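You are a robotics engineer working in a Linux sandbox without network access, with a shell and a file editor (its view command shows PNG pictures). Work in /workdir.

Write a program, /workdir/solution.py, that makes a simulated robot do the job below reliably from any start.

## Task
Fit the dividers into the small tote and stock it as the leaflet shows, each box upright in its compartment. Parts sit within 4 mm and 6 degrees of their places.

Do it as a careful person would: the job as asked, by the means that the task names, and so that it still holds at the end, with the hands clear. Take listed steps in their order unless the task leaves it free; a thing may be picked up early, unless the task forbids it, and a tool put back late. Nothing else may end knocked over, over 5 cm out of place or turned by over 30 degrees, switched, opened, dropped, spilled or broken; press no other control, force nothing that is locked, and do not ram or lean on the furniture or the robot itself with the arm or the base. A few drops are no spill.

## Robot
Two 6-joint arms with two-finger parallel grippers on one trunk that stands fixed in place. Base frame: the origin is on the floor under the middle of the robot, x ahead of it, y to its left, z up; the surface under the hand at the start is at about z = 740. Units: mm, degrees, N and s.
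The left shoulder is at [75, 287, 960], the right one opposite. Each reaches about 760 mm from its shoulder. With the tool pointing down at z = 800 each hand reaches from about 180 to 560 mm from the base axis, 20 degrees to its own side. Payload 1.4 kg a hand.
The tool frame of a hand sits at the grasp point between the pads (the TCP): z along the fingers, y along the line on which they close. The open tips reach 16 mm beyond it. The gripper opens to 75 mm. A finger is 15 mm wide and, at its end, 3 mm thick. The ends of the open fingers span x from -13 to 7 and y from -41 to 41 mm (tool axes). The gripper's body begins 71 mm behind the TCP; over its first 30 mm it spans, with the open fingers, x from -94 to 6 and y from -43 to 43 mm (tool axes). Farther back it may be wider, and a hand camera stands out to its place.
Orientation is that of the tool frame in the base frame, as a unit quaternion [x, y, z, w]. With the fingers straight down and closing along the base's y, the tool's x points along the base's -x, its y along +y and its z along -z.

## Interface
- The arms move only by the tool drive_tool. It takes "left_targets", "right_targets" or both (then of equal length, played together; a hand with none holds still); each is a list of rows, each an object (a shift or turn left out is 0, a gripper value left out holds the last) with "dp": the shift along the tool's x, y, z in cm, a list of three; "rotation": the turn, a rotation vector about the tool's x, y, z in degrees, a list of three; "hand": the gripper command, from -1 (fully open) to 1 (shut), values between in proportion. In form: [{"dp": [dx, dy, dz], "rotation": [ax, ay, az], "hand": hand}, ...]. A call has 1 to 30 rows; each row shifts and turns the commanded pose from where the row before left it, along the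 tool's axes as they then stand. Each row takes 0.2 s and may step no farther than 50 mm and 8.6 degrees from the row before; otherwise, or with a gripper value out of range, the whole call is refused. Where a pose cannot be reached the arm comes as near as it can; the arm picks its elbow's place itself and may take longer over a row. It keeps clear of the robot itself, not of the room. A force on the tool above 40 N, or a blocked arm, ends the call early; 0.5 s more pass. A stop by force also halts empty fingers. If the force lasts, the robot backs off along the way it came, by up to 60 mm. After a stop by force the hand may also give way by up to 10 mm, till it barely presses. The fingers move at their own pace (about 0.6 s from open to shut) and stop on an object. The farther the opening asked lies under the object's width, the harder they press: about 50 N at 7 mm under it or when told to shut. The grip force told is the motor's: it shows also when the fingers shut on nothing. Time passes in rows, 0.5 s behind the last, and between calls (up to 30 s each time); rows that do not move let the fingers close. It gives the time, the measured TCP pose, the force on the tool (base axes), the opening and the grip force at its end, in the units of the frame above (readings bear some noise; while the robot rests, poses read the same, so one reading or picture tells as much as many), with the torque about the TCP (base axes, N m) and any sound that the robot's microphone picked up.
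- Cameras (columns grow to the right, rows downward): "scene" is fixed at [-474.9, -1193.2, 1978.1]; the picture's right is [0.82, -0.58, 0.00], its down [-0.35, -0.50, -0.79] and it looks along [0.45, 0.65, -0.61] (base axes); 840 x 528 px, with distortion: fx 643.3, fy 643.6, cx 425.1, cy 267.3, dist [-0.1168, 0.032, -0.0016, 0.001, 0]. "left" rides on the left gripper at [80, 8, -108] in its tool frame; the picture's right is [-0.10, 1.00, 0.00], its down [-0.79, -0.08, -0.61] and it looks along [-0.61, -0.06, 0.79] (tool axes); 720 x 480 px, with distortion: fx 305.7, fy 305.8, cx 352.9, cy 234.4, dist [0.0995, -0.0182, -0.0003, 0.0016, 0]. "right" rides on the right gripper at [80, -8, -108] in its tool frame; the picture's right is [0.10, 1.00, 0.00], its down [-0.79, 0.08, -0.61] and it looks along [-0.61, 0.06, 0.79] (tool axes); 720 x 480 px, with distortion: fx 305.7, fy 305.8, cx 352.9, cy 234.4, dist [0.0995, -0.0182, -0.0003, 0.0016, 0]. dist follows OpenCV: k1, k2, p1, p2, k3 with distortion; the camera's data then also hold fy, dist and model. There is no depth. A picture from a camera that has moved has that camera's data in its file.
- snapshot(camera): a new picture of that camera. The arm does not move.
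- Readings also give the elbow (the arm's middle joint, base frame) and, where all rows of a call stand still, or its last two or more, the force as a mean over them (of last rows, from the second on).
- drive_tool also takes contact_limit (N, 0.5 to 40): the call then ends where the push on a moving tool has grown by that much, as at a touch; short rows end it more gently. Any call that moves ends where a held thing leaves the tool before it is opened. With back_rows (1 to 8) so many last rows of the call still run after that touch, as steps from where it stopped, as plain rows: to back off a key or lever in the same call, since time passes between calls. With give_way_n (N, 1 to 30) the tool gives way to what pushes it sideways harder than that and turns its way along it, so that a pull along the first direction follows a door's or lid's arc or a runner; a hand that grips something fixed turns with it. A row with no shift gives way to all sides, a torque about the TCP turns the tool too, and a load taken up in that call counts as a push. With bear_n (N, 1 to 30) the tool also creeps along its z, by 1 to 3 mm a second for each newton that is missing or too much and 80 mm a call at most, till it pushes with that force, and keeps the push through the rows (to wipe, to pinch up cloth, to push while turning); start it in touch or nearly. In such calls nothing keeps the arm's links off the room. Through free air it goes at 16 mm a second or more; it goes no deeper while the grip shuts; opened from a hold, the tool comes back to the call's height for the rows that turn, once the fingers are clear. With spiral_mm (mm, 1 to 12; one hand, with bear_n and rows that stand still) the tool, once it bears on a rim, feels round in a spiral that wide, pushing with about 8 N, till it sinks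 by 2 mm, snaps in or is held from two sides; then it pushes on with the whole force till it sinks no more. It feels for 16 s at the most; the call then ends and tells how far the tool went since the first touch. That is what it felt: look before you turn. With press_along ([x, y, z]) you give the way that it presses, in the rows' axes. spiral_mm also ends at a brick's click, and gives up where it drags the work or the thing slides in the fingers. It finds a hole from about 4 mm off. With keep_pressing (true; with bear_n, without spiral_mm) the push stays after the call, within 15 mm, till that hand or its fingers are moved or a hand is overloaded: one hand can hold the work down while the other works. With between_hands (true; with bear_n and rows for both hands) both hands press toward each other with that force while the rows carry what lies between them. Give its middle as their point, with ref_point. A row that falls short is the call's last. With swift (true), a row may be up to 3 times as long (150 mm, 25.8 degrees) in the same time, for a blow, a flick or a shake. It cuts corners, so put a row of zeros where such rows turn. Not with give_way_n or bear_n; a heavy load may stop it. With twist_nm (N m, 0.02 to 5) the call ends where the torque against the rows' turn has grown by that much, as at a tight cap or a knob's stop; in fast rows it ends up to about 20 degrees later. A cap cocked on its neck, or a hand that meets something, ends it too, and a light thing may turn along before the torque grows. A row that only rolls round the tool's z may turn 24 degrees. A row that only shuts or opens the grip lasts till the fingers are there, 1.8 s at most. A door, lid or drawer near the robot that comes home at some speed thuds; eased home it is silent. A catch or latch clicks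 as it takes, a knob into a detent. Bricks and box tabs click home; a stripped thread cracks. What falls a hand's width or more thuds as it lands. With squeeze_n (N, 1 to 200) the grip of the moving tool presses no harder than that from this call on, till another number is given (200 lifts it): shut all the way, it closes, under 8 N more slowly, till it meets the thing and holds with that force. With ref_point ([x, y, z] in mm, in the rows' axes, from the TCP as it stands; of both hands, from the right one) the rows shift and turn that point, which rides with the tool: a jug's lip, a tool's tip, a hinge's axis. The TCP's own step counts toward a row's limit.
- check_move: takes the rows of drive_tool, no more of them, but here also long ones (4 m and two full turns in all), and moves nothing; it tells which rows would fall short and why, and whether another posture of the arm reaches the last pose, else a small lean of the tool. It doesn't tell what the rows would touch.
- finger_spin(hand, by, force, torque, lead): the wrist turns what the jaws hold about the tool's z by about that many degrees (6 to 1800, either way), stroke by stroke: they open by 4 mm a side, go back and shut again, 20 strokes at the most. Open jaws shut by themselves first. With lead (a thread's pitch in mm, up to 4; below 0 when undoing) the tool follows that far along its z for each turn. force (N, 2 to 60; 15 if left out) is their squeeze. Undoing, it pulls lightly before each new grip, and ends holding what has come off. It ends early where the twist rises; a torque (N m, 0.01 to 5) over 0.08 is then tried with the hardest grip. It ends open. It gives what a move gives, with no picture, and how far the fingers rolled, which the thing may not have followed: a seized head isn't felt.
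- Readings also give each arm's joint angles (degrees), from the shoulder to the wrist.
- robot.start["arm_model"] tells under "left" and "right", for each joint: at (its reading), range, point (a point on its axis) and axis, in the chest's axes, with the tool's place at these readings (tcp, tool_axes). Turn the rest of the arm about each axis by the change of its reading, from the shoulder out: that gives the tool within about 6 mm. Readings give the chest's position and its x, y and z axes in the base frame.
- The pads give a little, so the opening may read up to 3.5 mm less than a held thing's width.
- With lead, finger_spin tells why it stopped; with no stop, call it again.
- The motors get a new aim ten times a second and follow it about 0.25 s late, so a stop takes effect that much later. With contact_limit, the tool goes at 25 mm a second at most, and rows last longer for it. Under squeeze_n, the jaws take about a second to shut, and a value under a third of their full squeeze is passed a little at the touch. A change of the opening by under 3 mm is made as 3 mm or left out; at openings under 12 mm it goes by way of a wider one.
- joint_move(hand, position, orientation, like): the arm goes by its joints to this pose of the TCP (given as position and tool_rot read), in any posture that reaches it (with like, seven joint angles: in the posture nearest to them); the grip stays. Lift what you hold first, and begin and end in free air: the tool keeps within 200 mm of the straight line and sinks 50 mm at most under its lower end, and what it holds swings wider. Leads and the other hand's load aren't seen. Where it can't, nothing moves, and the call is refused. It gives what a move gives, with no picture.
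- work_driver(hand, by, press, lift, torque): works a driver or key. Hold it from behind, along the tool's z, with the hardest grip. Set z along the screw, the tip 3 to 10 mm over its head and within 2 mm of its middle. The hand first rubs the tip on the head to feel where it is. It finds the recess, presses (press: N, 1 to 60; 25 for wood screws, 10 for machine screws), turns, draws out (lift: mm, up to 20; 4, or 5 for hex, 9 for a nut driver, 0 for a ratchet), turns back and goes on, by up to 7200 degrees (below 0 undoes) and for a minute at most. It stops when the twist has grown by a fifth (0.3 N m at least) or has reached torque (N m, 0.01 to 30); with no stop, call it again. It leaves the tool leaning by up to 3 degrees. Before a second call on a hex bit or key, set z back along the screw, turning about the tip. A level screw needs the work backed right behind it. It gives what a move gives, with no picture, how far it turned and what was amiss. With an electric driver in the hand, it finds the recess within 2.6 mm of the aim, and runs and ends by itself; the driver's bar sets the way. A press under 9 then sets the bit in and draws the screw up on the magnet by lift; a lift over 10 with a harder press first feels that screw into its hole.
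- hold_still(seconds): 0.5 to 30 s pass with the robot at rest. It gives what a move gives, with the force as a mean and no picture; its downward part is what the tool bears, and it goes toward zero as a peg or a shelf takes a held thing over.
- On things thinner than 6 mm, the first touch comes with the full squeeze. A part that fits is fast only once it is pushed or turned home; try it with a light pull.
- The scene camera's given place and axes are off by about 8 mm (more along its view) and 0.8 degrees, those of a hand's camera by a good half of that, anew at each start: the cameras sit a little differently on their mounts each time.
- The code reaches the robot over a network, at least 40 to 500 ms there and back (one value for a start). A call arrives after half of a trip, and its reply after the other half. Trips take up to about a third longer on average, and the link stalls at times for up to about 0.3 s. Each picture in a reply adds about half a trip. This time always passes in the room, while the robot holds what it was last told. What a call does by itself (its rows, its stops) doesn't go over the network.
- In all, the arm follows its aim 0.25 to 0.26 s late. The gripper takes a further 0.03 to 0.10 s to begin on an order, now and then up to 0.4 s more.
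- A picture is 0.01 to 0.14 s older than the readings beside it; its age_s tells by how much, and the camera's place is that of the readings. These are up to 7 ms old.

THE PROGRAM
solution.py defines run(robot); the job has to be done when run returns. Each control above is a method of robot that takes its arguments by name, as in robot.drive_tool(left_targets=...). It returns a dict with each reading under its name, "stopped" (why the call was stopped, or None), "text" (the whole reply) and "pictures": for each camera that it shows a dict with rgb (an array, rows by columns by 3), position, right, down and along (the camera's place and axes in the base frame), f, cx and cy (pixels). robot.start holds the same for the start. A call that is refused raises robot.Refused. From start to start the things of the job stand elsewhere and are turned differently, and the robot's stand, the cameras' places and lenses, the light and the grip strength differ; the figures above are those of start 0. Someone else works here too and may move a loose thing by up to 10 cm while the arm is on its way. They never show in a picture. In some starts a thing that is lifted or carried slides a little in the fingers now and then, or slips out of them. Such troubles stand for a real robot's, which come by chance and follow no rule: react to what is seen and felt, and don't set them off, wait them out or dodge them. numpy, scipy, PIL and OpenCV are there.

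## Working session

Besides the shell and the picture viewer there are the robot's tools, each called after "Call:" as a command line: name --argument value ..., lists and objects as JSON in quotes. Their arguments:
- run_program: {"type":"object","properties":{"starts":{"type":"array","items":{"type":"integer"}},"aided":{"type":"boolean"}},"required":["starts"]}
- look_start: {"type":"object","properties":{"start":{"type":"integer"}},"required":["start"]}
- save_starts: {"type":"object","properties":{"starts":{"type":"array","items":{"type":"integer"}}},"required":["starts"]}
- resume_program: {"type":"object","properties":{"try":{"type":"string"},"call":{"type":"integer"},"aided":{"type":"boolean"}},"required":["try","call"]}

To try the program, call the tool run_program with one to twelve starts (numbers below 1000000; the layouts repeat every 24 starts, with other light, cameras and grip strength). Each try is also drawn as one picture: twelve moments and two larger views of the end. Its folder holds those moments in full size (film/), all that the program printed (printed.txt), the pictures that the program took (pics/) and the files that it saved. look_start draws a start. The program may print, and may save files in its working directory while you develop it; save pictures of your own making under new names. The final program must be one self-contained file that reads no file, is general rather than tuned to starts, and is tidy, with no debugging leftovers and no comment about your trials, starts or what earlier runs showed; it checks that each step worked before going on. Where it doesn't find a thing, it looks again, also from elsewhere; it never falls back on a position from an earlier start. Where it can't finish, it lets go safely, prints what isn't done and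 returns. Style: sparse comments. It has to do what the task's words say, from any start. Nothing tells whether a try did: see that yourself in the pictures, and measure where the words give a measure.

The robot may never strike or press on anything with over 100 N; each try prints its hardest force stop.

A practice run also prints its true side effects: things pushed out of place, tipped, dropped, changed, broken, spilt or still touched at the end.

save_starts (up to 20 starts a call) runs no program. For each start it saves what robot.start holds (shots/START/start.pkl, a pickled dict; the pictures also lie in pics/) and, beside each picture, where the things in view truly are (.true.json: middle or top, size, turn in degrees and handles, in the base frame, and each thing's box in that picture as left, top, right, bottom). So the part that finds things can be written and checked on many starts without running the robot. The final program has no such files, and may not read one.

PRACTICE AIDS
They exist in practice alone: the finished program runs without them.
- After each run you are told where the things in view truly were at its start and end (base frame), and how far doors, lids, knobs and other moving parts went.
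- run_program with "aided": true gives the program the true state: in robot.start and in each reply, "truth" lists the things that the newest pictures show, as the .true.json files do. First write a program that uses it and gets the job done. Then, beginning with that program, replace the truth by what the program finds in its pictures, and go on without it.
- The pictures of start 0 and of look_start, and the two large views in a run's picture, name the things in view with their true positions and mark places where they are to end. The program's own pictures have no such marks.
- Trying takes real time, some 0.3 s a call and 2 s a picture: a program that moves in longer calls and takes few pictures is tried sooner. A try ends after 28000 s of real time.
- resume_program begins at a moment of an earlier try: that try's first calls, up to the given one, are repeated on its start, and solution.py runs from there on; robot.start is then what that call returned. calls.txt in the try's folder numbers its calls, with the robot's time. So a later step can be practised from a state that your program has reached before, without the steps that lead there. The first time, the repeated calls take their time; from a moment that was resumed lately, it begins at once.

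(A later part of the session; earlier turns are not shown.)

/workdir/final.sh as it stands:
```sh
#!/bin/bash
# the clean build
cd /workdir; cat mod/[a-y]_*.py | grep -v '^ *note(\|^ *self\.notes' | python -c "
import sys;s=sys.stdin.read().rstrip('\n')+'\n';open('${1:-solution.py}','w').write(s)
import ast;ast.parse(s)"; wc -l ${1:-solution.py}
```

```bash
cd /workdir && head -5 mod/j_do.py && printf '\n\n' >> mod/i_plan.py && ./final.sh tmp/clean.py && sed -n 1,700p tmp/clean.py
```

```text
# ---------------------------------------------------------------- handling

RIM = 35 - FLOOR


2335 tmp/clean.py
"""Fits the dividers into the small tote and stocks it as the leaflet shows.

Units are mm and degrees. Poses are 4x4 matrices; a twist is (shift, rotation vector).
One Kalman filter holds the errors of both arms and the poses of all things; each
picture of a hand camera corrects it by fitting the things' edges.
"""
import collections
import contextlib
import copy
import itertools

import cv2
import numpy as np
from scipy.spatial.transform import Rotation

RNG = np.random.default_rng(0)
X, Y, Z = np.eye(3)


# ---------------------------------------------------------------- geometry

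def norm(v):
    return np.linalg.norm(v, axis=-1)


def unit(v):
    return v / (norm(v)[..., None] + 1e-12)


def skew(v):
    return np.cross(np.eye(3), np.asarray(v, float)[..., None, :])


def pose(position=(0, 0, 0), rotation=np.eye(3)):
    T = np.zeros(np.broadcast_shapes(np.shape(position)[:-1], np.shape(rotation)[:-2]) + (4, 4))
    T[..., :3, :3], T[..., :3, 3], T[..., 3, 3] = rotation, position, 1
    return T


def shift(x=0, y=0, z=0):
    return pose(np.stack(np.broadcast_arrays(x, y, z), -1))


def turn(axis, angle):
    a, K = np.radians(angle)[..., None, None], skew(axis)
    return pose(rotation=np.eye(3) + np.sin(a) * K + (1 - np.cos(a)) * K @ K)


def from_twist(v):
    v = np.asarray(v, float)
    return pose(v[..., :3], Rotation.from_rotvec(v[..., 3:], degrees=True).as_matrix())


def to_twist(T):
    return np.concatenate([T[..., :3, 3], Rotation.from_matrix(T[..., :3, :3]).as_rotvec(degrees=True)], -1)


def inverse(T):
    R = np.swapaxes(T[..., :3, :3], -1, -2)
    return pose(-(R @ T[..., :3, 3:])[..., 0], R)


def apply(T, points):
    return points @ np.swapaxes(T[..., :3, :3], -1, -2) + T[..., None, :3, 3]


def adjoint(T):
    R = T[:3, :3]
    return np.block([[R, np.radians(skew(T[:3, 3]) @ R)], [np.zeros((3, 3)), R]])


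def wrap(angle, period):
    return (angle + period / 2) % period - period / 2


def grid(*axes):
    return np.array(list(itertools.product(*axes)), float)


def spread(a, b, step):
    """Points along the line from a to b, clear of its ends."""
    a, b = np.asarray(a, float), np.asarray(b, float)
    n = max(1, round(norm(b - a) / step))
    return a + (np.arange(n)[:, None] + 0.5) / n * (b - a)


# ---------------------------------------------------------------- the arms' build

LOW = np.array([-148, -88, 22, -88, 2, -118.0])
HIGH = np.array([173, 118, 175, 88, 178, 118.0])
TCP = shift(44, 0, 166.3)
FRICTION = np.array([0.27, 0.85, 0.62, 0.5, 0.38, 0.35])
AXES = np.array([Z, Y, Y, Y, X, Z])
MASSES = [(1.3, (0, 0, 132)), (1.0, (-30, 0, 122)), (0.45, (0, 0, 37)), (0.35, (0, 0, 0)), (0.7, (8, 0, 70))]
# What the robot keeps clear of by its own readings: its plate, its column and the arms' feet.
TRUNK = [(shift(30, 0, 830), np.array([139, 440, 36])), (shift(0, 0, 1200), np.array([65, 65, 500])),
         *[(shift(60, y, 930), np.array([68, 68, 70])) for y in (-300, 300)]]


def joint_axes(sign):
    return AXES * np.array([sign, 1, 1, 1, sign, sign])[:, None]


def link_frames(sign, q):
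    """The frames behind each joint; sign is 1 for the right arm and -1 for the left."""
    steps = [(60, -300 * sign, 960), (20, 0, 0), (0, 0, 264), (-60, 0, 245), (0, 0, 74), (0, 0, 0)]
    q = q - np.array([0, 0, 0, 0, 90, 0])
    T, frames = np.eye(4), []
    for j, axis in enumerate(joint_axes(sign)):
        T = T @ pose(steps[j]) @ turn(axis, q[..., j])
        frames.append(T)
    return np.stack(frames, -3)


def with_tool(frames):
    return np.concatenate([frames, frames[..., 5:, :, :] @ TCP], -3)


def forward(sign, q):
    return link_frames(sign, q)[..., 5, :, :] @ TCP


def solve_joints(sign, T):
    """Joint angles for a tool pose, elbow up; NaN out of reach."""
    wrist = (T @ inverse(TCP))[..., :3, 3] - [60, -300 * sign, 960]
    swing = np.degrees(np.arctan2(wrist[..., 1], wrist[..., 0]))
    M = turn(Z, -swing) @ T
    lean = np.arctan2(M[..., 0, 2], M[..., 2, 2]) % (2 * np.pi)
    out = norm(wrist[..., :2]) - 20 - 74 * np.sin(lean)
    up = wrist[..., 2] - 74 * np.cos(lean)
    upper, fore = 264, np.hypot(60, 245)
    cos = (out ** 2 + up ** 2 - upper ** 2 - fore ** 2) / (2 * upper * fore)
    bend = np.arccos(np.where(abs(cos) < 1, cos, np.nan))
    shoulder = np.arctan2(out, up) - np.arctan2(fore * np.sin(bend), upper + fore * np.cos(bend))
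    elbow = bend + np.arctan2(60, 245)
    return np.degrees(np.stack([
        sign * np.radians(swing), shoulder, elbow, lean - shoulder - elbow,
        np.pi / 2 - sign * np.arcsin(np.clip(M[..., 1, 2], -1, 1)),
        sign * np.arctan2(M[..., 1, 0], M[..., 1, 1])], -1))


def joint_margin(q):
    """Degrees to the nearest joint limit, or half the mm of reach that are left."""
    slack = 516 * (1 - np.cos(np.radians(q[..., 2] - 13.8) / 2)) - 1.3
    return np.nan_to_num(np.minimum(np.minimum(q - LOW, HIGH - q).min(-1), slack / 2), nan=-99)


def joint_twists(sign, frames):
    """The twist of the tool for one degree of each joint, as columns."""
    axes = (frames[:, :3, :3] @ joint_axes(sign)[..., None])[..., 0]
    return np.hstack([np.radians(np.cross(frames[:, :3, 3], axes)), axes]).T


def gravity_torques(sign, q):
    frames = link_frames(sign, q)
    axes = (frames[..., :3, :3] @ joint_axes(sign)[..., None])[..., 0]
    torques = np.zeros(np.shape(q))
    for link, (mass, middle) in enumerate(MASSES, 1):
        levers = apply(frames[..., link, :, :], np.array([middle])) - frames[..., :link + 1, :3, 3]
        torques[..., :link + 1] += (np.cross(levers, -9.81e-3 * mass * Z) * axes[..., :link + 1, :]).sum(-1)
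    return torques


def pointing(yaw, pitch):
    """Tool orientation: straight down, then tipped by pitch toward yaw."""
    return turn(Z, yaw) @ turn(Y, 180 - np.asarray(pitch, float))


# ---------------------------------------------------------------- shapes

TABLE = 740
WORK_AREA = np.array([[110, -780], [920, 700]])


class Shape:
    """Solids that block and hide, edge points to fit, skin points whose tint tells the kind,
    and marks without that tint, which tell top from bottom."""

    def __init__(self, size, tint, edges, skin, solids=None, marks=(), step=5):
        self.half = np.array(size, float) / 2
        self.tint = tint
        self.solids = solids or [(np.eye(4), self.half)]
        rows = [(p, unit(b - a), n, m) for a, b, n, m in edges for p in spread(a, b, step)]
        self.edges = np.array(rows)  # point, direction and the normals of the two faces
        self.ranges = np.tile([0, 800], (len(rows), 1))  # from how far each shows clearly
        self.skin, self.marks = (np.array(points, float).reshape(-1, 2, 3) for points in (skin, marks))  # with normals
        self.top = self.skin[self.skin[:, 1, 2] > 0.1, 0]

    def squeezed(self, opening):
        shape = copy.deepcopy(self)
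        shape.edges[:, 0, 1] *= max(opening + 0.3, 50.3) / (2 * self.half[1])
        return shape


CORNERS = grid((-1, 1), (-1, 1), (-1, 1))
BEVEL = (0.4, 0.4, 0.5)  # how much smaller a box looks for its rounded edges


def block_edges(size):
    half = np.array(size) / 2
    return [((s * u + t * v - w) * half, (s * u + t * v + w) * half, s * u, t * v)
            for u, v, w in ((X, Y, Z), (Y, Z, X), (Z, X, Y)) for s in (-1, 1) for t in (-1, 1)]


def on_block(size, count):
    """Points on all faces of a block, with their normals."""
    return np.array([((s * w + a * u + b * v) * size / 2, s * w) for u, v, w in ((X, Y, Z), (Y, Z, X), (Z, X, Y))
                     for s in (-1, 1) for a, b in grid(*[np.linspace(-0.8, 0.8, count)] * 2)])


def outline(T, width, depth):
    ring = apply(T, np.array([[-1, -1, 0], [1, -1, 0], [1, 1, 0], [-1, 1, 0]]) * [width / 2, depth / 2, 0])
    return [(ring[k - 1], ring[k], T[:3, 2], T[:3, 2]) for k in range(4)]


def box_shape(colour, standing):
    """A standing box goes without its bottom edges, which the stripe printed above them mimics."""
    height = BOXES[colour]
    size = np.array([52, 52, height])
    stripe = [(26 * n + a * np.cross(n, Z) + (8 - height / 2) * Z, n)
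              for n in (X, Y, -X, -Y) for a in range(-20, 21, 10)]
    edges = [edge for edge in block_edges(size - BEVEL) if edge[1][2] > 0 or not standing]
    return Shape(size, "rose" if colour in ("pink", "red") else colour, edges, on_block(size, 4), marks=stripe)


def divider_shape(tint, length):
    size = (length, 3, 60)
    return Shape(size, tint, block_edges(size),
                 [(p, Z) for p in spread((-length / 2, 0, 30), (length / 2, 0, 30), 7)])


def lying_shape(tint, length, slots, slot_side):
    """A divider that shows a face."""
    def on_faces(xs, zs):
        return [((x, 1.5 * side, z), side * Y) for x, z, side in grid(xs, zs, (-1, 1))]

    size = (length, 3, 60)
    return Shape(size, tint, block_edges(size), on_faces(np.linspace(-0.46, 0.46, 12) * length, (-24, -8, 8, 24)),
                 marks=on_faces(slots, slot_side * np.arange(6, 27, 4)))


def tote_shape():
    walls = [(shift(x=s * 101), np.array([4, 155, 35])) for s in (-1, 1)]
    walls += [(shift(y=s * 151), np.array([105, 4, 35])) for s in (-1, 1)]
    walls += [(shift(x, y, -3), np.array([7, 4, 32])) for x, y in grid((-32.8, 32.8), (-143, 143))]
    rim = [edge for inset in (0, 8.5, 14.9) for edge in outline(shift(z=34.5), 210 - inset, 310 - inset)]
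    skin = [((x, y, 35), Z) for x, y in grid(np.linspace(-85, 85, 5), np.linspace(-135, 135, 7))]
    shape = Shape((210, 310, 70), "grey", rim, skin, walls)
    # From near, the groove in the rim is sharp and the rounded inner edge is not.
    inset = (shape.half - abs(shape.edges[:, 0]))[:, :2].min(1)
    shape.ranges[(inset > 2) & (inset < 6), 1] = shape.ranges[inset > 6, 0] = 210
    return shape


def leaflet_shape():
    face = shift(z=-128) @ turn(Y, -60) @ shift(x=154.5)
    prop = shift(x=190, z=-128) @ turn(Y, -120) @ shift(x=95)
    skin = [(p, face[:3, 2]) for p in apply(face, grid(np.linspace(-140, 140, 7), np.linspace(-200, 200, 9), [0]))]
    solids = [(face @ shift(z=-2), np.array([150.5, 211, 2])), (prop, np.array([95, 211, 2]))]
    return Shape((300, 422, 256), "white", outline(face, 301, 422), skin, solids)


def fingers_shape():
    """The outline of the open fingers as the hand's camera sees it."""
    line = np.array([(-31.3, 37.5, -19), (-18.9, 37.5, 0), (-6.1, 37.5, 14.8), (5.25, 37.5, 14.8),
                     (5.25, 40.2, 14.8), (6.65, 44.2, -13.9), (7.7, 56.2, -45)])
    edges = [(a * mirror, b * mirror, X, X) for mirror in ((1, 1, 1), (1, -1, 1)) for a, b in zip(line, line[1:])]
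    return Shape((1, 1, 1), None, edges, [], step=2)


DIVIDERS = ("long", "short")
BOXES = {"blue": 96, "pink": 94, "red": 92, "orange": 88, "purple": 86, "green": 84}
SHAPES = {colour: box_shape(colour, True) for colour in BOXES}
SHAPES.update({"tote": tote_shape(), "leaflet": leaflet_shape(), "fingers": fingers_shape(),
               "long": divider_shape("yellow", 292), "short": divider_shape("streak", 192)})
FALLEN = {**SHAPES, **{colour: box_shape(colour, False) for colour in BOXES},
          "long": lying_shape("yellow", 292, (-74.25, 0, 74.25), 1),
          "short": lying_shape("white", 192, (-32.8, 32.8), -1)}

# The leaflet's plan in the tote's frame (x away from the robot, y to its left), in its order of steps.
FLOOR = -31
ROWS = [(65.7, ("blue", "blue", "pink", "red")),
        (0, ("orange", "purple", None, "red")),
        (-65.7, ("orange", "purple", "green", "green"))]
STEPS = [[("long", shift(x, 0, FLOOR + 30) @ turn(Z, 90)) for x in (32.8, -32.8)],
         [("short", shift(0, y, FLOOR + 30)) for y in (-74.25, 0, 74.25)]]
STEPS += [[(colour, shift(x, y, FLOOR + BOXES[colour] / 2))
           for colour, y in zip(colours, (111.4, 37.1, -37.1, -111.4)) if colour] for x, colours in ROWS]
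SLOTS = [slot for step in STEPS for slot in step]


def name_of(kind):
    return kind + (" box" if kind in BOXES else " divider" if kind in DIVIDERS else "")


def turns_of(kind):
    return turn(Z, np.arange(0, 360, 90 if kind in BOXES else 180))


def nearest_turn(kind, T, goal):
    """The one among the like turns of a goal that lies nearest to T."""
    goals = goal @ turns_of(kind)
    return goals[np.argmax(np.trace(inverse(goals) @ T, 0, 1, 2))]


def misfit(kind, T, goal):
    return to_twist(inverse(goal) @ nearest_turn(kind, goal, T))


def finger_points(opening, side):
    """Points on the skin of one finger, in the tool frame."""
    levels = [(15, -7, 3), (8, -13, 4), (0, -19, 5), (-7, -24, 6), (-14, -29, 7), (-26, -40, 12),
              (-38, -58, 17), (-52, -94, 24), (-64, -94, 26)]
    shut = np.array([(x, side * y, z) for z, far, thick in levels
                     for x in np.linspace(7, far, 2 + (7 - far) // 14) for y in (0, thick)])
    return shut + side * np.asarray(opening)[..., None, None] / 2 * Y


# ---------------------------------------------------------------- pictures

TABLE_TINT = np.array([128, 108, 90], np.float32)
TINTS = {"blue": (130, 155, 0.15), "purple": (36, 95, 0.13), "rose": (-14, 22, 0.2), "deep red": (-14, 22, 0.51),
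         "orange": (-66, -40, 0.42), "yellow": (-102, -68, 0.16), "green": (-152, -108, 0.15)}


class Lens:
    def __init__(self, picture):
        self.focal = np.array([picture["f"], picture.get("fy", picture["f"])])
        self.centre = np.array([picture["cx"] - 0.25, picture["cy"] - 0.4])
        self.dist = np.array(picture.get("dist", np.zeros(5)), float)
        self.size = np.array(picture["rgb"].shape[1::-1])

    def pixels(self, points):
        z = np.maximum(points[..., 2], 1.0)
        x, y = points[..., 0] / z, points[..., 1] / z
        r = np.minimum(x * x + y * y, 2.4)
        k1, k2, p1, p2 = self.dist[:4]
        gain = 1 + k1 * r + k2 * r * r + 2 * p1 * y + 2 * p2 * x
        return np.stack([x * gain + p2 * r, y * gain + p1 * r], -1) * self.focal + self.centre

    def rays(self, pixels):
        K = np.array([[self.focal[0], 0, self.centre[0]], [0, self.focal[1], self.centre[1]], [0, 0, 1]])
        flat = cv2.undistortPoints(pixels.astype(float)[:, None], K, self.dist)[:, 0]
        return np.column_stack([flat, np.ones(len(flat))])

    def cover(self, parts, grow, rim=0):
        """The part of the picture that these convex point sets take up, and a rim around the picture."""
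        mask = np.zeros(self.size[::-1], np.uint8)
        mask[[0, -1]] = mask[:, [0, -1]] = rim > 0
        for part in parts:
            part = part[part[:, 2] > 0.2 * norm(part)]
            if len(part) > 2:
                cv2.fillConvexPoly(mask, cv2.convexHull(self.pixels(part).round().astype(np.int32)), 1)
        return cv2.dilate(mask, np.ones((2 * grow + 1,) * 2, np.uint8)) > 0

    def locate(self, points, covered, uv=None):
        """Whole pixels (rows, columns) of points in the camera's frame, and which of them are in clear view."""
        uv = self.pixels(points) if uv is None else uv
< truncated lines 365-378 >
...(-1), np.maximum(a, b).min(-1)
        behind |= (enter < leave) & (enter < 1) & (leave > 0)
    return behind


class View:
    """One picture, white-balanced on the table top, with its edges and tints."""

    def __init__(self, rgb, lens, covered, table_tint):
        self.lens, self.covered, self.camera = lens, covered, None
        self.rgb = (rgb * TABLE_TINT / table_tint).astype(np.float32)
        soft = cv2.GaussianBlur(self.rgb, (0, 0), 1.0)
        redness, blueness = np.log(soft[..., 0] / soft[..., 1]), np.log(soft[..., 2] / soft[..., 1])
        hue, chroma = np.degrees(np.arctan2(blueness, redness)), np.hypot(redness, blueness)
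        self.tints = {name: (hue > a) & (hue < b) & (chroma > least) for name, (a, b, least) in TINTS.items()}
        light = self.rgb.min(2)
        ridge = cv2.morphologyEx(light, cv2.MORPH_TOPHAT, np.ones((13, 13), np.uint8))
        self.lettering = cv2.GaussianBlur(ridge / (light + 10), (0, 0), 1.5)
        streak = (ridge > 22) & (light > 125) & (chroma < 0.13)
        self.tints.update(grey=(chroma < 0.11) & (light > 55), white=(chroma < 0.16) & (light > 105),
                          streak=cv2.dilate(streak.astype(np.uint8), np.ones((3, 3), np.uint8)) > 0)
        dx, dy = (cv2.Sobel(soft, -1, *order) for order in ((1, 0), (0, 1)))
        edges = cv2.Canny(dx.astype(np.int16), dy.astype(np.int16), 20, 40, L2gradient=True) > 0
        across = np.degrees(np.arctan2(2 * (dx * dy).sum(2), (dx * dx - dy * dy).sum(2))) / 2
        self.distance = np.array([
            cv2.distanceTransform((~edges | (abs(wrap(across - k * 22.5, 180)) > 18)).astype(np.uint8), cv2.DIST_L2, 3)
            for k in range(8)])

    def edge_score(self, poses, edges, tolerance):
        """How well the edge points lie on like edges of the picture, for each pose in the camera's frame."""
        points, eye = edges[:, 0], inverse(poses)[:, :3, 3]
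        facing = np.any([eye @ n.T > (points * n).sum(1) for n in (edges[:, 2], edges[:, 3])], 0)
        seen = apply(poses, points)
        uv = self.lens.pixels(seen)
        (v, u), clear = self.lens.locate(seen, self.covered, uv)
        along = self.lens.pixels(apply(poses, points + edges[:, 1])) - uv
        sector = np.round(np.arctan2(along[..., 0], -along[..., 1]) * 8 / np.pi).astype(int) % 8
        return ((0.6 - np.minimum(self.distance[sector, v, u] / tolerance, 1)) * (clear & facing)).sum(-1)

    def sample(self, poses, skin):
        """For each pose: the pixels of the skin points, and how large they loom (0 out of sight)."""
        sight = inverse(poses)[..., None, :3, 3] - skin[:, 0]
        depth = (sight * skin[:, 1]).sum(-1)
        at, clear = self.lens.locate(apply(poses, skin[:, 0]), self.covered)
        return at, (clear & (depth > 10)) * depth / norm(sight) ** 3

    def edge_offsets(self, T, edges, reach):
        """Pixels from each edge point to the picture's edge beside it, and their rates by the twist of T."""
        points, directions = edges[:, 0], edges[:, 1]
        seen = apply(T, points)
        uv = self.lens.pixels(seen)
        rates = np.stack([self.lens.pixels(seen + 0.01 * axis) - uv for axis in T[:3, :3].T], -1) / 0.01
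        along = (rates @ directions[..., None])[..., 0]
        along /= norm(along)[:, None] + 1e-9
        across = along[:, ::-1] * [1, -1]
        steps = np.arange(-reach - 1, reach + 1.01, 0.5)
        profile = 0
        for k in (-1.5, 0, 1.5):
            xy = (uv[:, None] + steps[:, None] * across[:, None] + k * along[:, None]).astype(np.float32)
            profile += cv2.remap(self.rgb, xy, None, cv2.INTER_CUBIC, borderMode=cv2.BORDER_REPLICATE) / 3
        slope = norm(profile[:, 2:] - profile[:, :-2])
        before, here, after = slope[:, :-2], slope[:, 1:-1], slope[:, 2:]
        peak = (here > before) & (here >= after) & (here > 7)
        bend = np.minimum(before - 2 * here + after, -1e-6)
        offsets = np.where(peak, steps[2:-2] + 0.25 * (before - after) / bend, 99)
        best = np.argmax(peak * np.sqrt(here) / (1 + (3 * offsets / reach) ** 2), 1)
        rates = (across[:, None] @ rates)[:, 0]
        return offsets[np.arange(len(best)), best], np.hstack([rates, np.radians(np.cross(points, rates))])


def climb(score, guesses, sigma, tolerance, count, rounds=5):
    """Narrows a crowd of guesses down to the best, with an ever tighter tolerance in pixels."""
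    for _ in range(rounds):
        best = guesses[np.argsort(-score(guesses, max(tolerance, 3)))[:count // 25]]
        guesses = best[RNG.integers(len(best), size=count)] + RNG.normal(size=(count, len(sigma))) * sigma
        guesses[:len(best)] = best
        sigma, tolerance = sigma * 0.05 ** (1 / rounds), tolerance * 0.17 ** (1 / rounds)
    return guesses[np.argmax(score(guesses, 3))]


# ---------------------------------------------------------------- what is known of the arms and the things

ON_TABLE = np.array([1, 1, 0, 0, 0, 1])
DRIFT = 0.15
PLAY = np.array([0.12, 0.04, 0.04, 0.05, 0.05, 0.05])


class Filter:
    """A Kalman filter over slots of six numbers each."""

    def __init__(self, slots):
        self.x, self.P = np.zeros(6 * slots), np.zeros((6 * slots, 6 * slots))
        self.unused = [slice(6 * k, 6 * k + 6) for k in range(slots)]

    def take(self, sigma):
        slot = self.unused.pop()
        self.reset(slot, sigma)
        return slot

    def copy(self):
        return self.x.copy(), self.P.copy()

    def restore(self, copy):
        self.x[:], self.P[:] = copy

    def scale(self, slot, factor):
        self.x[slot] *= factor
        self.P[slot] *= factor
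        self.P[:, slot] *= factor

    def loosen(self, slot, sigma):
        self.P[slot, slot] += np.diag(np.ones(6) * np.square(sigma))

    def reset(self, slot, sigma):
        self.scale(slot, 0)
        self.loosen(slot, sigma)


class Body:
    """A frame of uncertain pose, on the table or riding on a parent."""

    def __init__(self, state, parent, anchor, sigma):
        self.state, self.parent, self.anchor, self.slot = state, parent, anchor, state.take(sigma)

    def local(self):
        return self.anchor @ from_twist(self.state.x[self.slot])

    def pose(self):
        return self.parent.pose() @ self.local() if self.parent else self.local()

    def jacobian(self):
        J = self.parent.jacobian() if self.parent else np.zeros((6, len(self.state.x)))
        J[:, self.slot] += adjoint(self.pose())
        return J

    def attach(self, parent, anchor, sigma):
        self.parent, self.anchor = parent, anchor
        self.state.reset(self.slot, sigma)

    def loosen(self, sigma):
        self.state.loosen(self.slot, sigma)


class Thing(Body):
    IN_SLOTS = (0.7, 0.5, 1.5, 0.6, 0.4, 0.15)

    def __init__(self, state, kind, parent, anchor, sigma, fallen=False):
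        super().__init__(state, parent, anchor, sigma)
        self.kind, self.fallen, self.shape = kind, fallen, (FALLEN if fallen else SHAPES)[kind]
        self.misses, self.top_proof, self.redness = 0, np.inf, 0

    @property
    def name(self):
        return name_of(self.kind)

    @property
    def held(self):
        return isinstance(self.parent, Limb)

    @property
    def rides(self):
        return isinstance(self.parent, Thing)

    @property
    def seated(self):
        return self.kind in DIVIDERS and self.rides

    @property
    def aloft(self):
        return self.corners()[:, 2].min() > TABLE + 70

    def leeway(self, slide, spin, other=0.0):
        """Sigmas for sliding and spinning on the pads or the table, and for all other ways."""
        across = np.arange(3) == (np.argmax(abs(self.anchor[1, :3])) if self.held else 2)
        free = np.concatenate([~across, across]) | (self.fallen and not self.held)
        return np.where(free, np.repeat([slide, spin], 3), other)

    def freedom(self):
        """How far it may have shifted unseen, the likeliest case first."""
        if self.held:
            return [self.leeway(4, 5, 0.3), self.leeway(10, 20, 1)]
        if self.seated:
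            return [self.IN_SLOTS]
        if self.kind == "tote":
            return [self.leeway(5, 3), self.leeway(45, 10)]
        if self.kind in DIVIDERS and not self.fallen:
            return [(20, 5, 0, 0, 0, 4), self.leeway(13, 8)]
        return [self.leeway(5, 4), self.leeway(13, 8)][:1 if self.parent else 2]

    def corners(self):
        return apply(self.pose(), self.shape.half * CORNERS)

    def solids(self, T=None):
        T = self.pose() if T is None else T
        return [(T @ local, half) for local, half in self.shape.solids]


def ball_row(link, a, b, radius):
    count = 1 + int(np.ceil(norm(np.subtract(b, a)) / radius))
    return [(link, *p, radius) for p in np.linspace(a, b, count)]


class Limb:
    """An arm's true pose as a function of its joint readings, and its camera."""

    def __init__(self, state, side, start):
        self.state, self.side, self.sign = state, side, 1 if side == "right" else -1
        self.offsets, self.drift, self.flex = (state.take(s) for s in ((1.5, 2, 2, 3, 3, 3), DRIFT, 0.3))
        self.stand = Body(state, None, shift(60, -300 * self.sign, 960), (6, 6, 5, 0.8, 1.2, 1.2))
        self.q = self.joints_read(start)
        self.opening = start[side + "_opening"]
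        picture = start["pictures"][side]
        self.lens = Lens(picture)
        self.camera = Body(state, self, inverse(forward(self.sign, self.q)) @ self.camera_read(picture),
                           (6, 6, 8, 0.7, 0.7, 0.7))
        self.fingers, self.finger_fits = Thing(state, "fingers", self, np.eye(4), (0.4, 0.3, 0.4, 0.2, 0.2, 0.2)), 0
        self.table_tints = []
        self.held, self.view, self.lettering = None, None, None
        lens_y = -8 * self.sign
        rows = ball_row(1, (0, 0, 0), (0, 0, 264), 48) + ball_row(2, (-30, 0, 30), (-60, 0, 245), 44)
        rows += ball_row(3, (0, 0, 20), (0, 0, 74), 36) + ball_row(3, (-70, 0, 74), (0, 0, 74), 36)
        rows += ball_row(6, (-44, 0, -160), (-44, 0, -100), 32)
        for x in (-80, -55, -30, -6):
            rows += ball_row(6, (x, -34, -79), (x, 34, -79), 17)
        rows += ball_row(6, (0, lens_y, -122), (66, lens_y, -122), 8) + [(6, 88, lens_y, -121, 21)]
        self.links, self.balls = np.array(rows)[:, 0].astype(int), np.array(rows)[:, 1:]

    def joints_read(self, reply):
        """The joint readings, refined by the finer reading of the tool's pose."""
        q = np.delete(reply[self.side + "_joint angles"], 2)
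        tool = pose(reply[self.side + "_position"], Rotation.from_quat(reply[self.side + "_tool_rot"]).as_matrix())
        T = forward(self.sign, q)
        J = adjoint(inverse(T)) @ joint_twists(self.sign, link_frames(self.sign, q))
        weights = np.repeat([0.1, 0.06], 3) ** -2.0
        return q + np.linalg.solve(J.T * weights @ J + np.eye(6) / 0.05 ** 2,
                                   J.T * weights @ to_twist(inverse(T) @ tool))

    @staticmethod
    def camera_read(picture):
        axes = np.column_stack([picture["right"], picture["down"], picture["along"]])
        return pose(picture["position"], Rotation.from_matrix(axes).as_matrix())

    def moved_to(self, q):
        change = abs(q - self.q)
        kept = np.exp(-norm(change) / 40)
        self.state.scale(self.drift, kept)
        self.state.loosen(self.drift, np.hypot(DRIFT * np.sqrt(1 - kept ** 2), PLAY * np.minimum(change / 0.3, 1)))
        self.q = q

    def doubt(self, degrees):
        self.state.loosen(self.drift, degrees)
        self.state.loosen(self.offsets, degrees / 2)

    def errors(self, q):
        x = self.state.x
        return x[self.offsets] + x[self.drift] + x[self.flex] * gravity_torques(self.sign, q)

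    def footing(self):
        return self.stand.pose() @ inverse(self.stand.anchor)

    def frames(self, q):
        """The true frames of the links and, last, of the tool."""
        return with_tool(self.footing() @ link_frames(self.sign, q + self.errors(q)))

    def pose(self, q=None):
        return self.frames(self.q if q is None else q)[..., 6, :, :]

    def jacobian(self):
        J = self.stand.jacobian()
        J[:, self.offsets] = J[:, self.drift] = joint_twists(self.sign, self.frames(self.q)[:6])
        J[:, self.flex] = J[:, self.offsets] * gravity_torques(self.sign, self.q)
        return J

    def joints_for(self, T):
        """The readings at which the tool truly has this pose; NaN out of reach."""
        true = solve_joints(self.sign, inverse(self.footing()) @ T)
        return true - self.errors(true - self.state.x[self.offsets])

    def ball_centres(self, frames):
        return apply(frames[..., self.links, :, :], self.balls[:, None, :3])[..., 0, :]

    def outline(self, camera):
        """Convex point sets that make up the arm, for masking it in a picture of that camera."""
        frames = inverse(camera.pose()) @ self.frames(self.q)
        parts = [apply(frames[6], finger_points(self.opening, side)) for side in (-1, 1)]
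        parts.append(apply(frames[6], grid(np.linspace(-94, 10, 4), np.linspace(-48, 48, 5), (-64, -90))))
        shell = grid(*[(-1, 0, 1)] * 3)
        shell /= np.maximum(norm(shell), 1)[:, None]
        return parts + [centre + radius * shell
                        for link, centre, radius in zip(self.links, self.ball_centres(frames), self.balls[:, 3])
                        if camera is not self.camera or link < 3]


# ---------------------------------------------------------------- seeing

COUNTS = {"tote": 1, "leaflet": 1, "long": 2, "short": 3,
          "blue": 2, "pink": 1, "red": 2, "orange": 2, "purple": 2, "green": 2}


def moved_edges(T, edges):
    return np.concatenate([apply(T, edges[:, :1]), edges[:, 1:] @ T[:3, :3].T], 1)


def thinned(rows, count):
    return rows[np.linspace(0, len(rows) - 1, min(count, len(rows))).astype(int)]


def gap(points, solids, most=100):
    """The distance from each point to the nearest of the solids, up to most."""
    flat = points.reshape(-1, 3)
    nearest, low, high = np.full(len(flat), float(most)), flat.min(0), flat.max(0)
    for T, half in solids:
        middle, extent = T[:3, 3], abs(T[:3, :3]) @ half + most
        if (low < middle + extent).all() and (high > middle - extent).all():
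            near = np.flatnonzero(flat[:, 2] < middle[2] + extent[2])
            beyond = abs((flat[near] - middle) @ T[:3, :3]) - half
            nearest[near] = np.minimum(nearest[near], norm(np.maximum(beyond, 0)) + np.minimum(beyond.max(-1), 0))
    return nearest.reshape(points.shape[:-1])


class Scene:
    """The things on the table, as far as they are known."""

    def __init__(self, state, arms):
        self.state, self.arms, self.things = state, arms, []
        self.leads, self.stands, self.ground, self.surveyed = [], {}, None, False
        self.album, self.ignorance, self.calibrated = [], state.copy(), False
        self.recent, self.dropped = [], {}  # views since something was last lost; where things left the fingers
```

```bash
cd /workdir && sed -n 700,1130p tmp/clean.py
```

```text
    @property
    def tote(self):
        return self.of_kind("tote")[0]

    def of_kind(self, kind):
        return [thing for thing in self.things if thing.kind == kind]

    def in_stand(self, kind):
        return [divider for divider in self.of_kind(kind) if not divider.parent and not divider.fallen]

    def missing(self):
        return [kind for kind, count in COUNTS.items() if len(self.of_kind(kind)) < count]

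    def solids(self, but=()):
        return [solid for thing in self.things if thing not in but for solid in thing.solids()]

    def over_tote(self, points):
        return np.any([(abs(apply(inverse(tote.pose()), np.atleast_2d(points))[:, :2]) < tote.shape.half[:2]).all(1)
                       for tote in self.of_kind("tote")], 0)

    def on_ground(self, points, margin):
        return np.array([cv2.pointPolygonTest(self.ground, point[:2].tolist(), True) > margin for point in points])

    def close_survey(self):
        """The table is known to reach as far as the things that stand on it at first."""
        feet = [thing.corners()[:, :2] for thing in self.things if thing.kind in (*BOXES, "tote")]
        if feet and not self.surveyed:
            self.ground, self.surveyed = cv2.convexHull(np.vstack(feet).astype(np.float32)), True

    def forget(self, thing):
        self.things.remove(thing)
        self.state.reset(thing.slot, 0)
        self.state.unused.append(thing.slot)

    def lose(self, thing):
        """Forgets a thing, but keeps its last place as a lead for the search."""
        if thing in self.things:
            self.leads.append((thing.kind, thing.pose()))
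            if thing.held or thing.fallen:
                self.dropped.setdefault(thing.kind, thing.pose())
            self.forget(thing)
            self.recent = []

    @staticmethod
    def overlap(thing, other):
        if other.held:
            return False
        if norm(thing.pose()[:3, 3] - other.pose()[:3, 3]) < (5 if thing.seated or thing.fallen else 20):
            return other.kind != "tote"
        depth = gap(apply(thing.pose(), thing.shape.edges[:, 0] * 0.98), other.solids())
        return (depth < (-2.5 if thing.parent or thing.fallen else 0.5)).mean() > 0.05


class Tracker(Scene):
    """Follows the known things and the arms from picture to picture."""

    def covered(self, arm):
        return arm.lens.cover([part for limb in self.arms for part in limb.outline(arm.camera)], 5)

    def develop(self, arm, picture):
        """The view of a picture; the table in it is told by its colour against the grey of the gripper."""
        rgb, covered = picture["rgb"] + 1.0, self.covered(arm)
        grey = rgb[-80:][covered[-80:]].mean(0)
        expected = TABLE_TINT * grey / grey[1]
        spots = apply(inverse(arm.camera.pose()), grid(range(200, 620, 6), range(-560, 560, 6), [TABLE]))
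        at, clear = arm.lens.locate(spots, covered)
        colours = rgb[at][clear]
        gains = np.log(colours / expected)
        colours = colours[(abs(gains - gains[:, 1:2]) < 0.1).all(1)]
        if len(colours) > 300:
            arm.table_tints.append(np.median(colours, 0))
        return View(rgb, arm.lens, covered, np.median(arm.table_tints or [expected], 0))

    def in_sight(self, arm, view, things):
        """The edge points of each thing that nothing hides."""
        camera, solids, sights = arm.camera.pose(), self.solids(), {}
        for thing in things:
            points = apply(thing.pose(), thing.shape.edges[:, 0])
            seen = apply(inverse(camera), points)
            nearest, farthest = thing.shape.ranges.T
            clear = view.lens.locate(seen, view.covered)[1] & (norm(seen) > nearest) & (norm(seen) < farthest)
            if clear.any():
                clear[clear] = ~hidden(camera[:3, 3], points[clear], solids)
            if clear.sum() >= 12:
                sights[thing] = thing.shape.edges[clear]
        return sights

    @staticmethod
    def relative(arm, thing):
        """A thing's pose in the camera's frame, and the rates of its twist by the state."""
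        T = thing.pose()
        return inverse(arm.camera.pose()) @ T, adjoint(inverse(T)) @ (thing.jacobian() - arm.camera.jacobian())

    def tinted(self, arm, view, thing, skin, tint=None):
        """Which of these points of a thing are in sight, and which have its tint."""
        T, camera = thing.pose(), arm.camera.pose()
        at, loom = view.sample(inverse(camera) @ T, skin)
        covered = hidden(camera[:3, 3], apply(T, skin[:, 0]), self.solids(but=[thing]))
        return (loom > 0) & ~covered, view.tints[tint or thing.shape.tint][at]

    def agreement(self, arm, view, *things):
        """The share of these things' edge points that agree with the picture, in all and for the worst direction,
        and how many of the points the picture tells apart."""
        sights = self.in_sight(arm, view, things)
        if not sights:
            return 0, 0, 0
        lead = things[0].pose()
        T = inverse(arm.camera.pose()) @ lead
        edges = np.concatenate([moved_edges(inverse(lead) @ thing.pose(), rows) for thing, rows in sights.items()])
        agree, axis = abs(view.edge_offsets(T, edges, 2)[0]) < 0.9, abs(edges[:, 1]).argmax(1)
        axes = range(2 if things[-1].rides else 3)  # upright edges in the tote lie in the dark
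        return (agree.mean(), min([agree[axis == k].mean() for k in axes if sum(axis == k) >= 8], default=1),
                len(np.unique(view.lens.pixels(apply(T, edges[:, 0])) // 2.5, axis=0)))

    def align(self, arm, view, sights):
        """Searches coarsely wherever the state is too uncertain for the fine fit to catch."""
        P = self.state.P.copy()
        relations = {thing: self.relative(arm, thing) for thing in sights}
        rates = {thing: view.edge_offsets(T, thinned(sights[thing], 20), 2)[1] @ J
                 for thing, (T, J) in relations.items()}

        def blur(thing):
            return np.sqrt(np.mean(np.sum(rates[thing] @ P * rates[thing], 1)).clip(0))

        standing = [thing for thing in sights if not thing.held]
        for group in [standing] * (len(standing) > 1) + [[thing] for thing in sights]:
            lead = min(group, key=blur)
            if blur(lead) < 1.3 or sum(len(sights[thing]) for thing in group) < 20:
                continue
            T, J = self.relative(arm, lead)
            S = J @ P @ J.T + 1e-4 * np.eye(6)
            root = np.linalg.cholesky(S)
            edges = thinned(np.concatenate([moved_edges(inverse(lead.pose()) @ thing.pose(), sights[thing])
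                                            for thing in group]), 140)
            tops = [(view.tints[thing.shape.tint], apply(inverse(lead.pose()) @ thing.pose(), thing.shape.top[::3]))
                    for thing in group if thing.kind in BOXES and not (thing.fallen or thing.held) and blur(lead) > 5]

            def score(v, tolerance):
                poses = T @ from_twist(v @ root.T)
                total = view.edge_score(poses, edges, tolerance) - 0.1 * (v ** 2).sum(1)
                for tint, points in tops:
                    at, clear = view.lens.locate(apply(poses, points), view.covered)
                    total += (clear * (tint[at] - 0.6)).mean(1) * 0.5 * len(edges) / len(group)
                return total

            count = int(np.clip(150 * blur(lead), 400, 3000))
            best = climb(score, RNG.normal(size=(2 * count, 6)) * 1.3, np.full(6, 0.5), min(3 * blur(lead), 16), count)
            found, gain = T @ from_twist(root @ best), P @ J.T @ np.linalg.inv(S)
            for _ in range(2):
                self.state.x += gain @ to_twist(inverse(self.relative(arm, lead)[0]) @ found)
            P -= gain @ J @ P

    def track(self, arm, view, things, least=0.5, search=True):
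        """An iterated Kalman update from those of the things whose edges agree with the picture."""
        state, prior = self.state, self.state.x.copy()
        if search:
            self.align(arm, view, self.in_sight(arm, view, things))
        sights = self.in_sight(arm, view, things)
        agreement = {}
        for reach in (5, 4, 3, 3, 2, 2):
            rates, weights, pulls = [], [], []
            for thing, edges in sights.items():
                T, J = self.relative(arm, thing)
                offsets, slopes = view.edge_offsets(T, edges, reach)
                agreement[thing] = np.mean(abs(offsets) < 0.45 * reach)
                if agreement[thing] > (least if reach == 2 else 0.4):
                    trust = 100 / max(len(edges), 40) * min(1, 300 / norm(T[:3, 3])) ** 2
                    w = trust * (abs(offsets) < 50) / (1 + (3 * offsets / reach) ** 2) ** 2
                    rates.append(J)
                    weights.append(slopes.T * w @ slopes @ J)
                    pulls.append(slopes.T @ (w * offsets))
            if not rates:
                state.x[:] = prior
                return agreement
            J, HJ = np.vstack(rates), np.vstack(weights)
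            gain = np.linalg.solve((np.eye(len(J)) + HJ @ state.P @ J.T).T, J @ state.P).T
            state.x[:] = prior + gain @ (np.concatenate(pulls) + HJ @ (state.x - prior))
        state.P -= gain @ HJ @ state.P
        state.P[:] = (state.P + state.P.T) / 2
        return agreement

    def uncertainty(self, arm):
        """By how many mm the camera may miss the best known thing."""
        rates = [self.relative(arm, thing)[1][:3] for thing in self.things if not thing.parent]
        return min([np.sqrt(np.trace(J @ self.state.P @ J.T)) for J in rates], default=99)

    def locate(self, arm, view):
        """Tracks all things; where most of them disagree, again with ever less trust in the arm."""
        before = self.state.copy()
        for slack in (0, 0, 0.4, 1.2):
            arm.doubt(slack)
            for thing in self.things * (not self.surveyed):
                thing.loosen(thing.leeway(4 * slack, 2 * slack))
            shares = self.track(arm, view, self.things)
            groups = collections.defaultdict(list)
            for thing in shares:
                if not thing.held:
                    groups[thing.parent or (thing.kind if thing.kind in DIVIDERS else thing)].append(thing)
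            fits = [self.agreement(arm, view, *group) for group in groups.values()]
            votes = [share > 0.65 for share, _, count in fits if count >= 25]
            if sum(votes) >= max(len(votes) / 2, 2) or not slack and len(votes) <= 1 + sum(votes):
                return shares
            self.state.restore(before)
        return self.track(arm, view, self.things) if self.uncertainty(arm) < 4 else None

    def review(self, arm, view, thing):
        """Fits a thing afresh, with all that rides on it, if it seems to have shifted; returns their agreements."""
        family = [thing, *(child for child in self.things if child.parent is thing)]
        share, worst, count = self.agreement(arm, view, *family)
        before, anchor, corners = self.state.copy(), thing.anchor, thing.corners()
        for sigma in thing.freedom() * (count >= 25 and not (share > 0.65 and worst > 0.35)):
            thing.attach(thing.parent, anchor if thing.seated else thing.local(), sigma)
            if thing.held and thing.parent is not arm:
                thing.parent.doubt(0.4)
            self.track(arm, view, family, 0.7)
            new_share, new_worst, new_count = self.agreement(arm, view, *family)
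            better = (new_share > 0.72 and new_worst > 0.55 and new_share + new_worst > share + worst + 0.3
                      and new_count > 0.7 * count and (abs(self.state.x[thing.slot]) < 3.3 * np.add(sigma, 0.1)).all())
            sure = better and (norm(thing.corners() - corners).max() < 4 or self.plain(arm, view, thing, 0.5))
            if sure:
                break
            thing.anchor = anchor
            self.state.restore(before)
        shares = {member: self.agreement(arm, view, *(family if member is thing else [member])) for member in family}
        return {member: share for member, (share, _, count) in shares.items() if count}

    def plain(self, arm, view, thing, rigour=1.0):
        """Whether a fitted thing has its tint, enough of it is in sight, and its edges pin it down."""
        shown, tinted = self.tinted(arm, view, thing, thing.shape.skin)
        edges, camera = self.in_sight(arm, view, [thing]).get(thing), arm.camera.pose()
        shaded = thing.held or thing.seated or thing.kind == "tote" and rigour < 1
        lit = shown & (thing.shape.skin[:, 1] @ thing.pose()[2, :3] > 0.7)
        coloured = 2 * sum(tinted[shown]) > sum(shown) or sum(tinted[lit]) > max(0.65 * sum(lit), 8)
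        if edges is None or not (shaded or coloured):
            return False
        offsets, slopes = view.edge_offsets(self.relative(arm, thing)[0], edges, 2)
        slopes = slopes[abs(offsets) < 0.9][:, thing.leeway(1, 1) > 0]
        sigma = np.sqrt(np.trace(np.linalg.inv(slopes.T @ slopes + 1e-3 * np.eye(slopes.shape[1]))[:2, :2]))
        top = apply(thing.pose(), thing.shape.skin[:, 0] if thing.fallen else thing.shape.top)
        clear = view.lens.locate(apply(inverse(camera), top), view.covered)[1]
        if thing.kind != "tote":
            clear &= ~hidden(camera[:3, 3], top, self.solids(but=[thing]))
        end_hidden = thing.kind in DIVIDERS and not thing.fallen and not clear[[0, 1, -2, -1]].all()
        least = 0.93 if end_hidden else {"tote": 0.4, "leaflet": 0.2}.get(thing.kind, 0.6)
        return (thing.held or clear.mean() >= least * rigour) and sigma * rigour < (3 if thing.fallen else 1.5)

    def absent(self, arm, view, thing):
        """Whether a thing that ought to be in plain view is not there."""
        if thing.held or thing.seated or thing.kind in ("tote", "leaflet") or thing not in self.things:
            return False
        (shown, tinted), count = self.tinted(arm, view, thing, thing.shape.skin), self.agreement(arm, view, thing)[2]
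        if thing.fallen and thing.kind in DIVIDERS and count >= 80:
            return True
        return shown.sum() >= 14 and tinted[shown].mean() < 0.25 and count >= 25

    def tell_top(self, arm, view, thing):
        """Weighs the marks of a thing that may have tumbled, and turns its frame over if they lie at the other end."""
        if thing.top_proof < 40 and thing in self.things:
            (shown, here), (shown_too, there) = (self.tinted(arm, view, thing, thing.shape.marks * mirror)
                                                 for mirror in (1, (1, 1, -1)))
            thing.top_proof += sum(there & shown & shown_too) - sum(here & shown & shown_too)
            if thing.top_proof <= -5:
                thing.top_proof, thing.fallen = -thing.top_proof, True
                if thing.held:
                    thing.parent.lettering = None
                thing.attach(thing.parent, thing.local() @ turn(X, 180), thing.leeway(1.5, 1.5, 0.5))

    def tell_shade(self, arm, view, box):
        """Tells red from pink by all pictures of a box so far, since glare pales the red in some."""
        (shown, rose), (_, deep) = (self.tinted(arm, view, box, box.shape.skin, tint) for tint in ("rose", "deep red"))
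        box.redness = np.clip(box.redness + (deep - 0.12) @ (shown & rose), -20, 20)
        kind = "red" if box.redness > 0 else "pink"
        if kind != box.kind and abs(box.redness) > 0.5:
            box.anchor = shift(z=(BOXES[kind] - BOXES[box.kind]) / 2) @ box.anchor
            box.kind, box.shape = kind, (FALLEN if box.fallen else SHAPES)[kind]
            box.loosen(box.leeway(2, 1))

    def in_plain_sight(self, arm, box, local, spots):
        """The pixels of spots on a box with this pose in the tool's frame, and which the last picture shows."""
        at, loom = arm.view.sample(inverse(arm.camera.local()) @ local, spots)
        behind = hidden(arm.camera.pose()[:3, 3], apply(arm.pose() @ local, spots[:, 0]),
                        [(T, half + 3) for T, half in self.solids(but=[box])])
        return at, (loom > 0.3 * loom.max(initial=0)) & ~behind

    def copy_lettering(self, arm, box, local):
        """Spots on a box and what is printed there."""
        spots = on_block(2 * box.shape.half, 36)
        at, shown = self.in_plain_sight(arm, box, local, spots)
        return spots[shown], arm.view.lettering[at][shown]

    def match_lettering(self, arm):
        """Finds a held box by its lettering, as it was seen before; False if that does not match."""
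        box, (spots, ink) = arm.held, arm.lettering
        shown = RNG.permutation(np.flatnonzero(self.in_plain_sight(arm, box, box.local(), spots)[1]))[:600]
        if len(shown) < 120:
            return False
        points, ink = spots[shown, 0], unit(ink[shown] - ink[shown].mean())
        back, middle = inverse(arm.camera.local()) @ box.local(), pose(points.mean(0))

        def moves(v):
            return middle @ from_twist(v) @ inverse(middle)

        def likeness(v):
            seen = arm.view.lettering[arm.lens.locate(apply(back @ moves(v), points), arm.view.covered)[0]]
            return unit(seen - seen.mean(1, keepdims=True)) @ ink

        def score(v, _):
            return (likeness(v) - 0.015 * np.log1p(norm(v / box.leeway(1.2, 1, 0.6)) ** 2)
                    - norm(v / box.leeway(np.inf, np.inf, 10)) ** 2)

        crowd = RNG.normal(size=(3000, 6)) * box.leeway(9, 9, 0.3) * RNG.random((3000, 1)) ** 0.7
        best = climb(score, crowd, box.leeway(1.5, 1.5, 0.5), 0, 400, 7)
        match = likeness(best[None])[0]
        if match > 0.6:
            box.attach(arm, box.local() @ moves(best), box.leeway(0.5, 0.2, 0.15) if box.aloft else 0.1)
        return match > 0.6


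class Finder(Tracker):
    """Finds things that are new, moved or lost."""

    @staticmethod
    def extent(lens, camera, things):
        return lens.cover([apply(inverse(camera) @ T, half * CORNERS)
                           for thing in things for T, half in thing.solids()], 4)

    def scatter(self, arm, view, mask, turns, points, levels):
        """Middles for a turned shape at these heights that bring these points of it onto pixels of the mask,
        and which of them are worth a try."""
        camera, pixels = arm.camera.pose(), np.argwhere(mask & ~view.covered)[:, ::-1]
        if len(pixels) < 120:
            return None, np.zeros(0, bool)
        rays = view.lens.rays(pixels[RNG.integers(len(pixels), size=len(turns))]) @ camera[:3, :3].T
        points = apply(turns, points[RNG.integers(len(points), size=(len(turns), 1))])[:, 0]
        ranges = (levels + points[:, 2] - camera[2, 3]) / np.minimum(rays[:, 2], -1e-3)
        middles = camera[:3, 3] + rays * ranges[:, None] - points
        near = ((middles[:, :2] > WORK_AREA[0]) & (middles[:, :2] < WORK_AREA[1])).all(1)
        near &= (ranges > 50) & (ranges * norm(rays) < 620)
        return middles, near & (near.mean() * len(pixels) >= 80)

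    def guess_standing(self, arm, view, kind, taken):
        """The likeliest pose on the table of a thing of this kind among the pixels not yet explained."""
        shape, back = SHAPES[kind], inverse(arm.camera.pose())
        level, edges = TABLE + 6 * (kind in DIVIDERS) + shape.half[2], thinned(shape.edges, 70)
        fresh = view.tints[shape.tint] & ~taken
        yaws = RNG.uniform(-90, 90, 3000) * (0.4 if kind in ("tote", "leaflet") else 1)
        middles, near = self.scatter(arm, view, fresh, turn(Z, yaws), shape.top, level)
        if not near.any():
            return None

        def poses(v):
            return shift(v[..., 0], v[..., 1], level) @ turn(Z, v[..., 2])

        def score(v, tolerance):
            T = back @ poses(v)
            at, loom = view.sample(T, shape.skin)
            return (view.edge_score(T, edges, tolerance)
                    + ((loom > 0) * np.where(fresh[at], 0.5, -0.8)).sum(-1) * 40 / len(shape.skin))

        sigma = np.array([5, 5, 250 / shape.half.max()])
        best = climb(score, np.column_stack([middles[:, :2], yaws])[near], sigma, 12, 500)
        return poses(best) if score(best[None], 3)[0] > 4 else None

    def promise(self, view, tint):
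        """How much each pixel speaks for an unknown thing of this tint."""
        tinted = cv2.morphologyEx(view.tints[tint].astype(np.uint8), cv2.MORPH_OPEN, np.ones((3, 3), np.uint8))
        tinted = cv2.morphologyEx(tinted, cv2.MORPH_CLOSE, np.ones((15, 15), np.uint8)) > 0
        known = self.extent(view.lens, view.camera, self.things)
        alike = self.extent(view.lens, view.camera, [thing for thing in self.things if FALLEN[thing.kind].tint == tint])
        if tint == "white":  # so are the tote, the leaflet and the lettering
            tote = apply(inverse(view.camera) @ self.tote.pose(), self.tote.shape.half * CORNERS)
            known = alike = known | view.lens.cover([tote], 0)
        return np.where(tinted & ~alike, 1.0, np.where(known, -0.2, -1.2))

    def guess_fallen(self, arm, view, kind):
        """Likely poses, of any tilt and height, of a thing of this kind; earlier views add their support."""
        shape, count = FALLEN[kind], 5000
        edges, area = thinned(shape.edges, 80), 8 * (shape.half.prod() / shape.half).sum() / len(shape.skin)
        promises = {shot: self.promise(shot, shape.tint) for shot in self.recent}
        flat = RNG.random((count, 1)) < 0.4
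        turns = np.column_stack([RNG.uniform(-180, 180, count), [0, 90] + RNG.normal(0, 25, (count, 2)) * ~flat])
        turns = pose(rotation=Rotation.from_euler("ZYX", turns, degrees=True).as_matrix())
        levels = TABLE + abs(turns[:, 2, :3]) @ shape.half + RNG.uniform(0, 90, count) * RNG.integers(2, size=count)
        middles, near = self.scatter(arm, view, promises[view] > 0, turns, shape.skin[:, 0], levels)
        crowds = [pose(middles[near]) @ turns[near]] * 3 if near.any() else []
        if kind in DIVIDERS and kind in self.dropped:
            last = self.dropped[kind]
            tumbles = RNG.normal(size=(count, 6)) * (15, 15, 0, 20, 15, 8) * RNG.uniform(0.3, 2, (count, 1))
            crowds += [shift(z=RNG.uniform(TABLE, TABLE + 100, count) - last[2, 3]) @ last @ from_twist(tumbles)] * 2

        def poses(v):
            """Each guess is the direction and the depth of the middle, and the rotation, as the camera sees them."""
            return view.camera @ from_twist(np.concatenate([v[..., :2] * v[..., 2:3], v[..., 2:]], -1))

        def support(shot, T, tolerance):
            seen = inverse(shot.camera) @ T
            at, loom = shot.sample(seen, shape.skin)
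            weight = area * np.median(seen[:, 2, 3]) ** 2 / 250
            return shot.edge_score(seen, edges, tolerance) + weight * (loom * promises[shot][at]).sum(-1)

        def score(v, tolerance):
            T = poses(v)
            lowest = T[:, 2, 3] - abs(T[:, 2, :3]) @ shape.half - TABLE
            return (support(view, T, tolerance) - abs(lowest - np.clip(lowest, 0, 100))
                    + sum(np.maximum(support(shot, T, tolerance), 0) for shot in self.recent[1:]))

        for crowd in crowds:
            crowd = to_twist(inverse(view.camera) @ RNG.permutation(crowd)[:count // 2])
            crowd = crowd[crowd[:, 2] > 60]
            crowd[:, :2] /= crowd[:, 2:3]
            if len(crowd) > 20:
                yield poses(climb(score, crowd, np.array([0.02, 0.02, 14, 9, 9, 9]), 20, 800, 9))

    def seen_before(self, thing):
        """Whether the edges of a thing also show in a recent view from elsewhere."""
        edges = thing.shape.edges
        for view in self.recent[1:]:
            seen, points = inverse(view.camera) @ thing.pose(), apply(thing.pose(), edges[:, 0])
            clear = view.lens.locate(apply(seen, edges[:, 0]), view.covered)[1]
            clear &= ~hidden(view.camera[:3, 3], points, self.solids())
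            if view.edge_score(seen[None], edges[clear], 4)[0] > 0.25 * max(clear.sum(), 60):
                return True
        return False

    def may_stand(self, kind, T):
        """Whether a thing can have come to stand there since the first pictures."""
        if kind in ("tote", "leaflet"):
            return not self.calibrated or all(norm((T - known.pose())[:3, 3]) < 130 for known in self.of_kind(kind))
        return not (self.surveyed and self.over_tote(T[:3, 3]))
```

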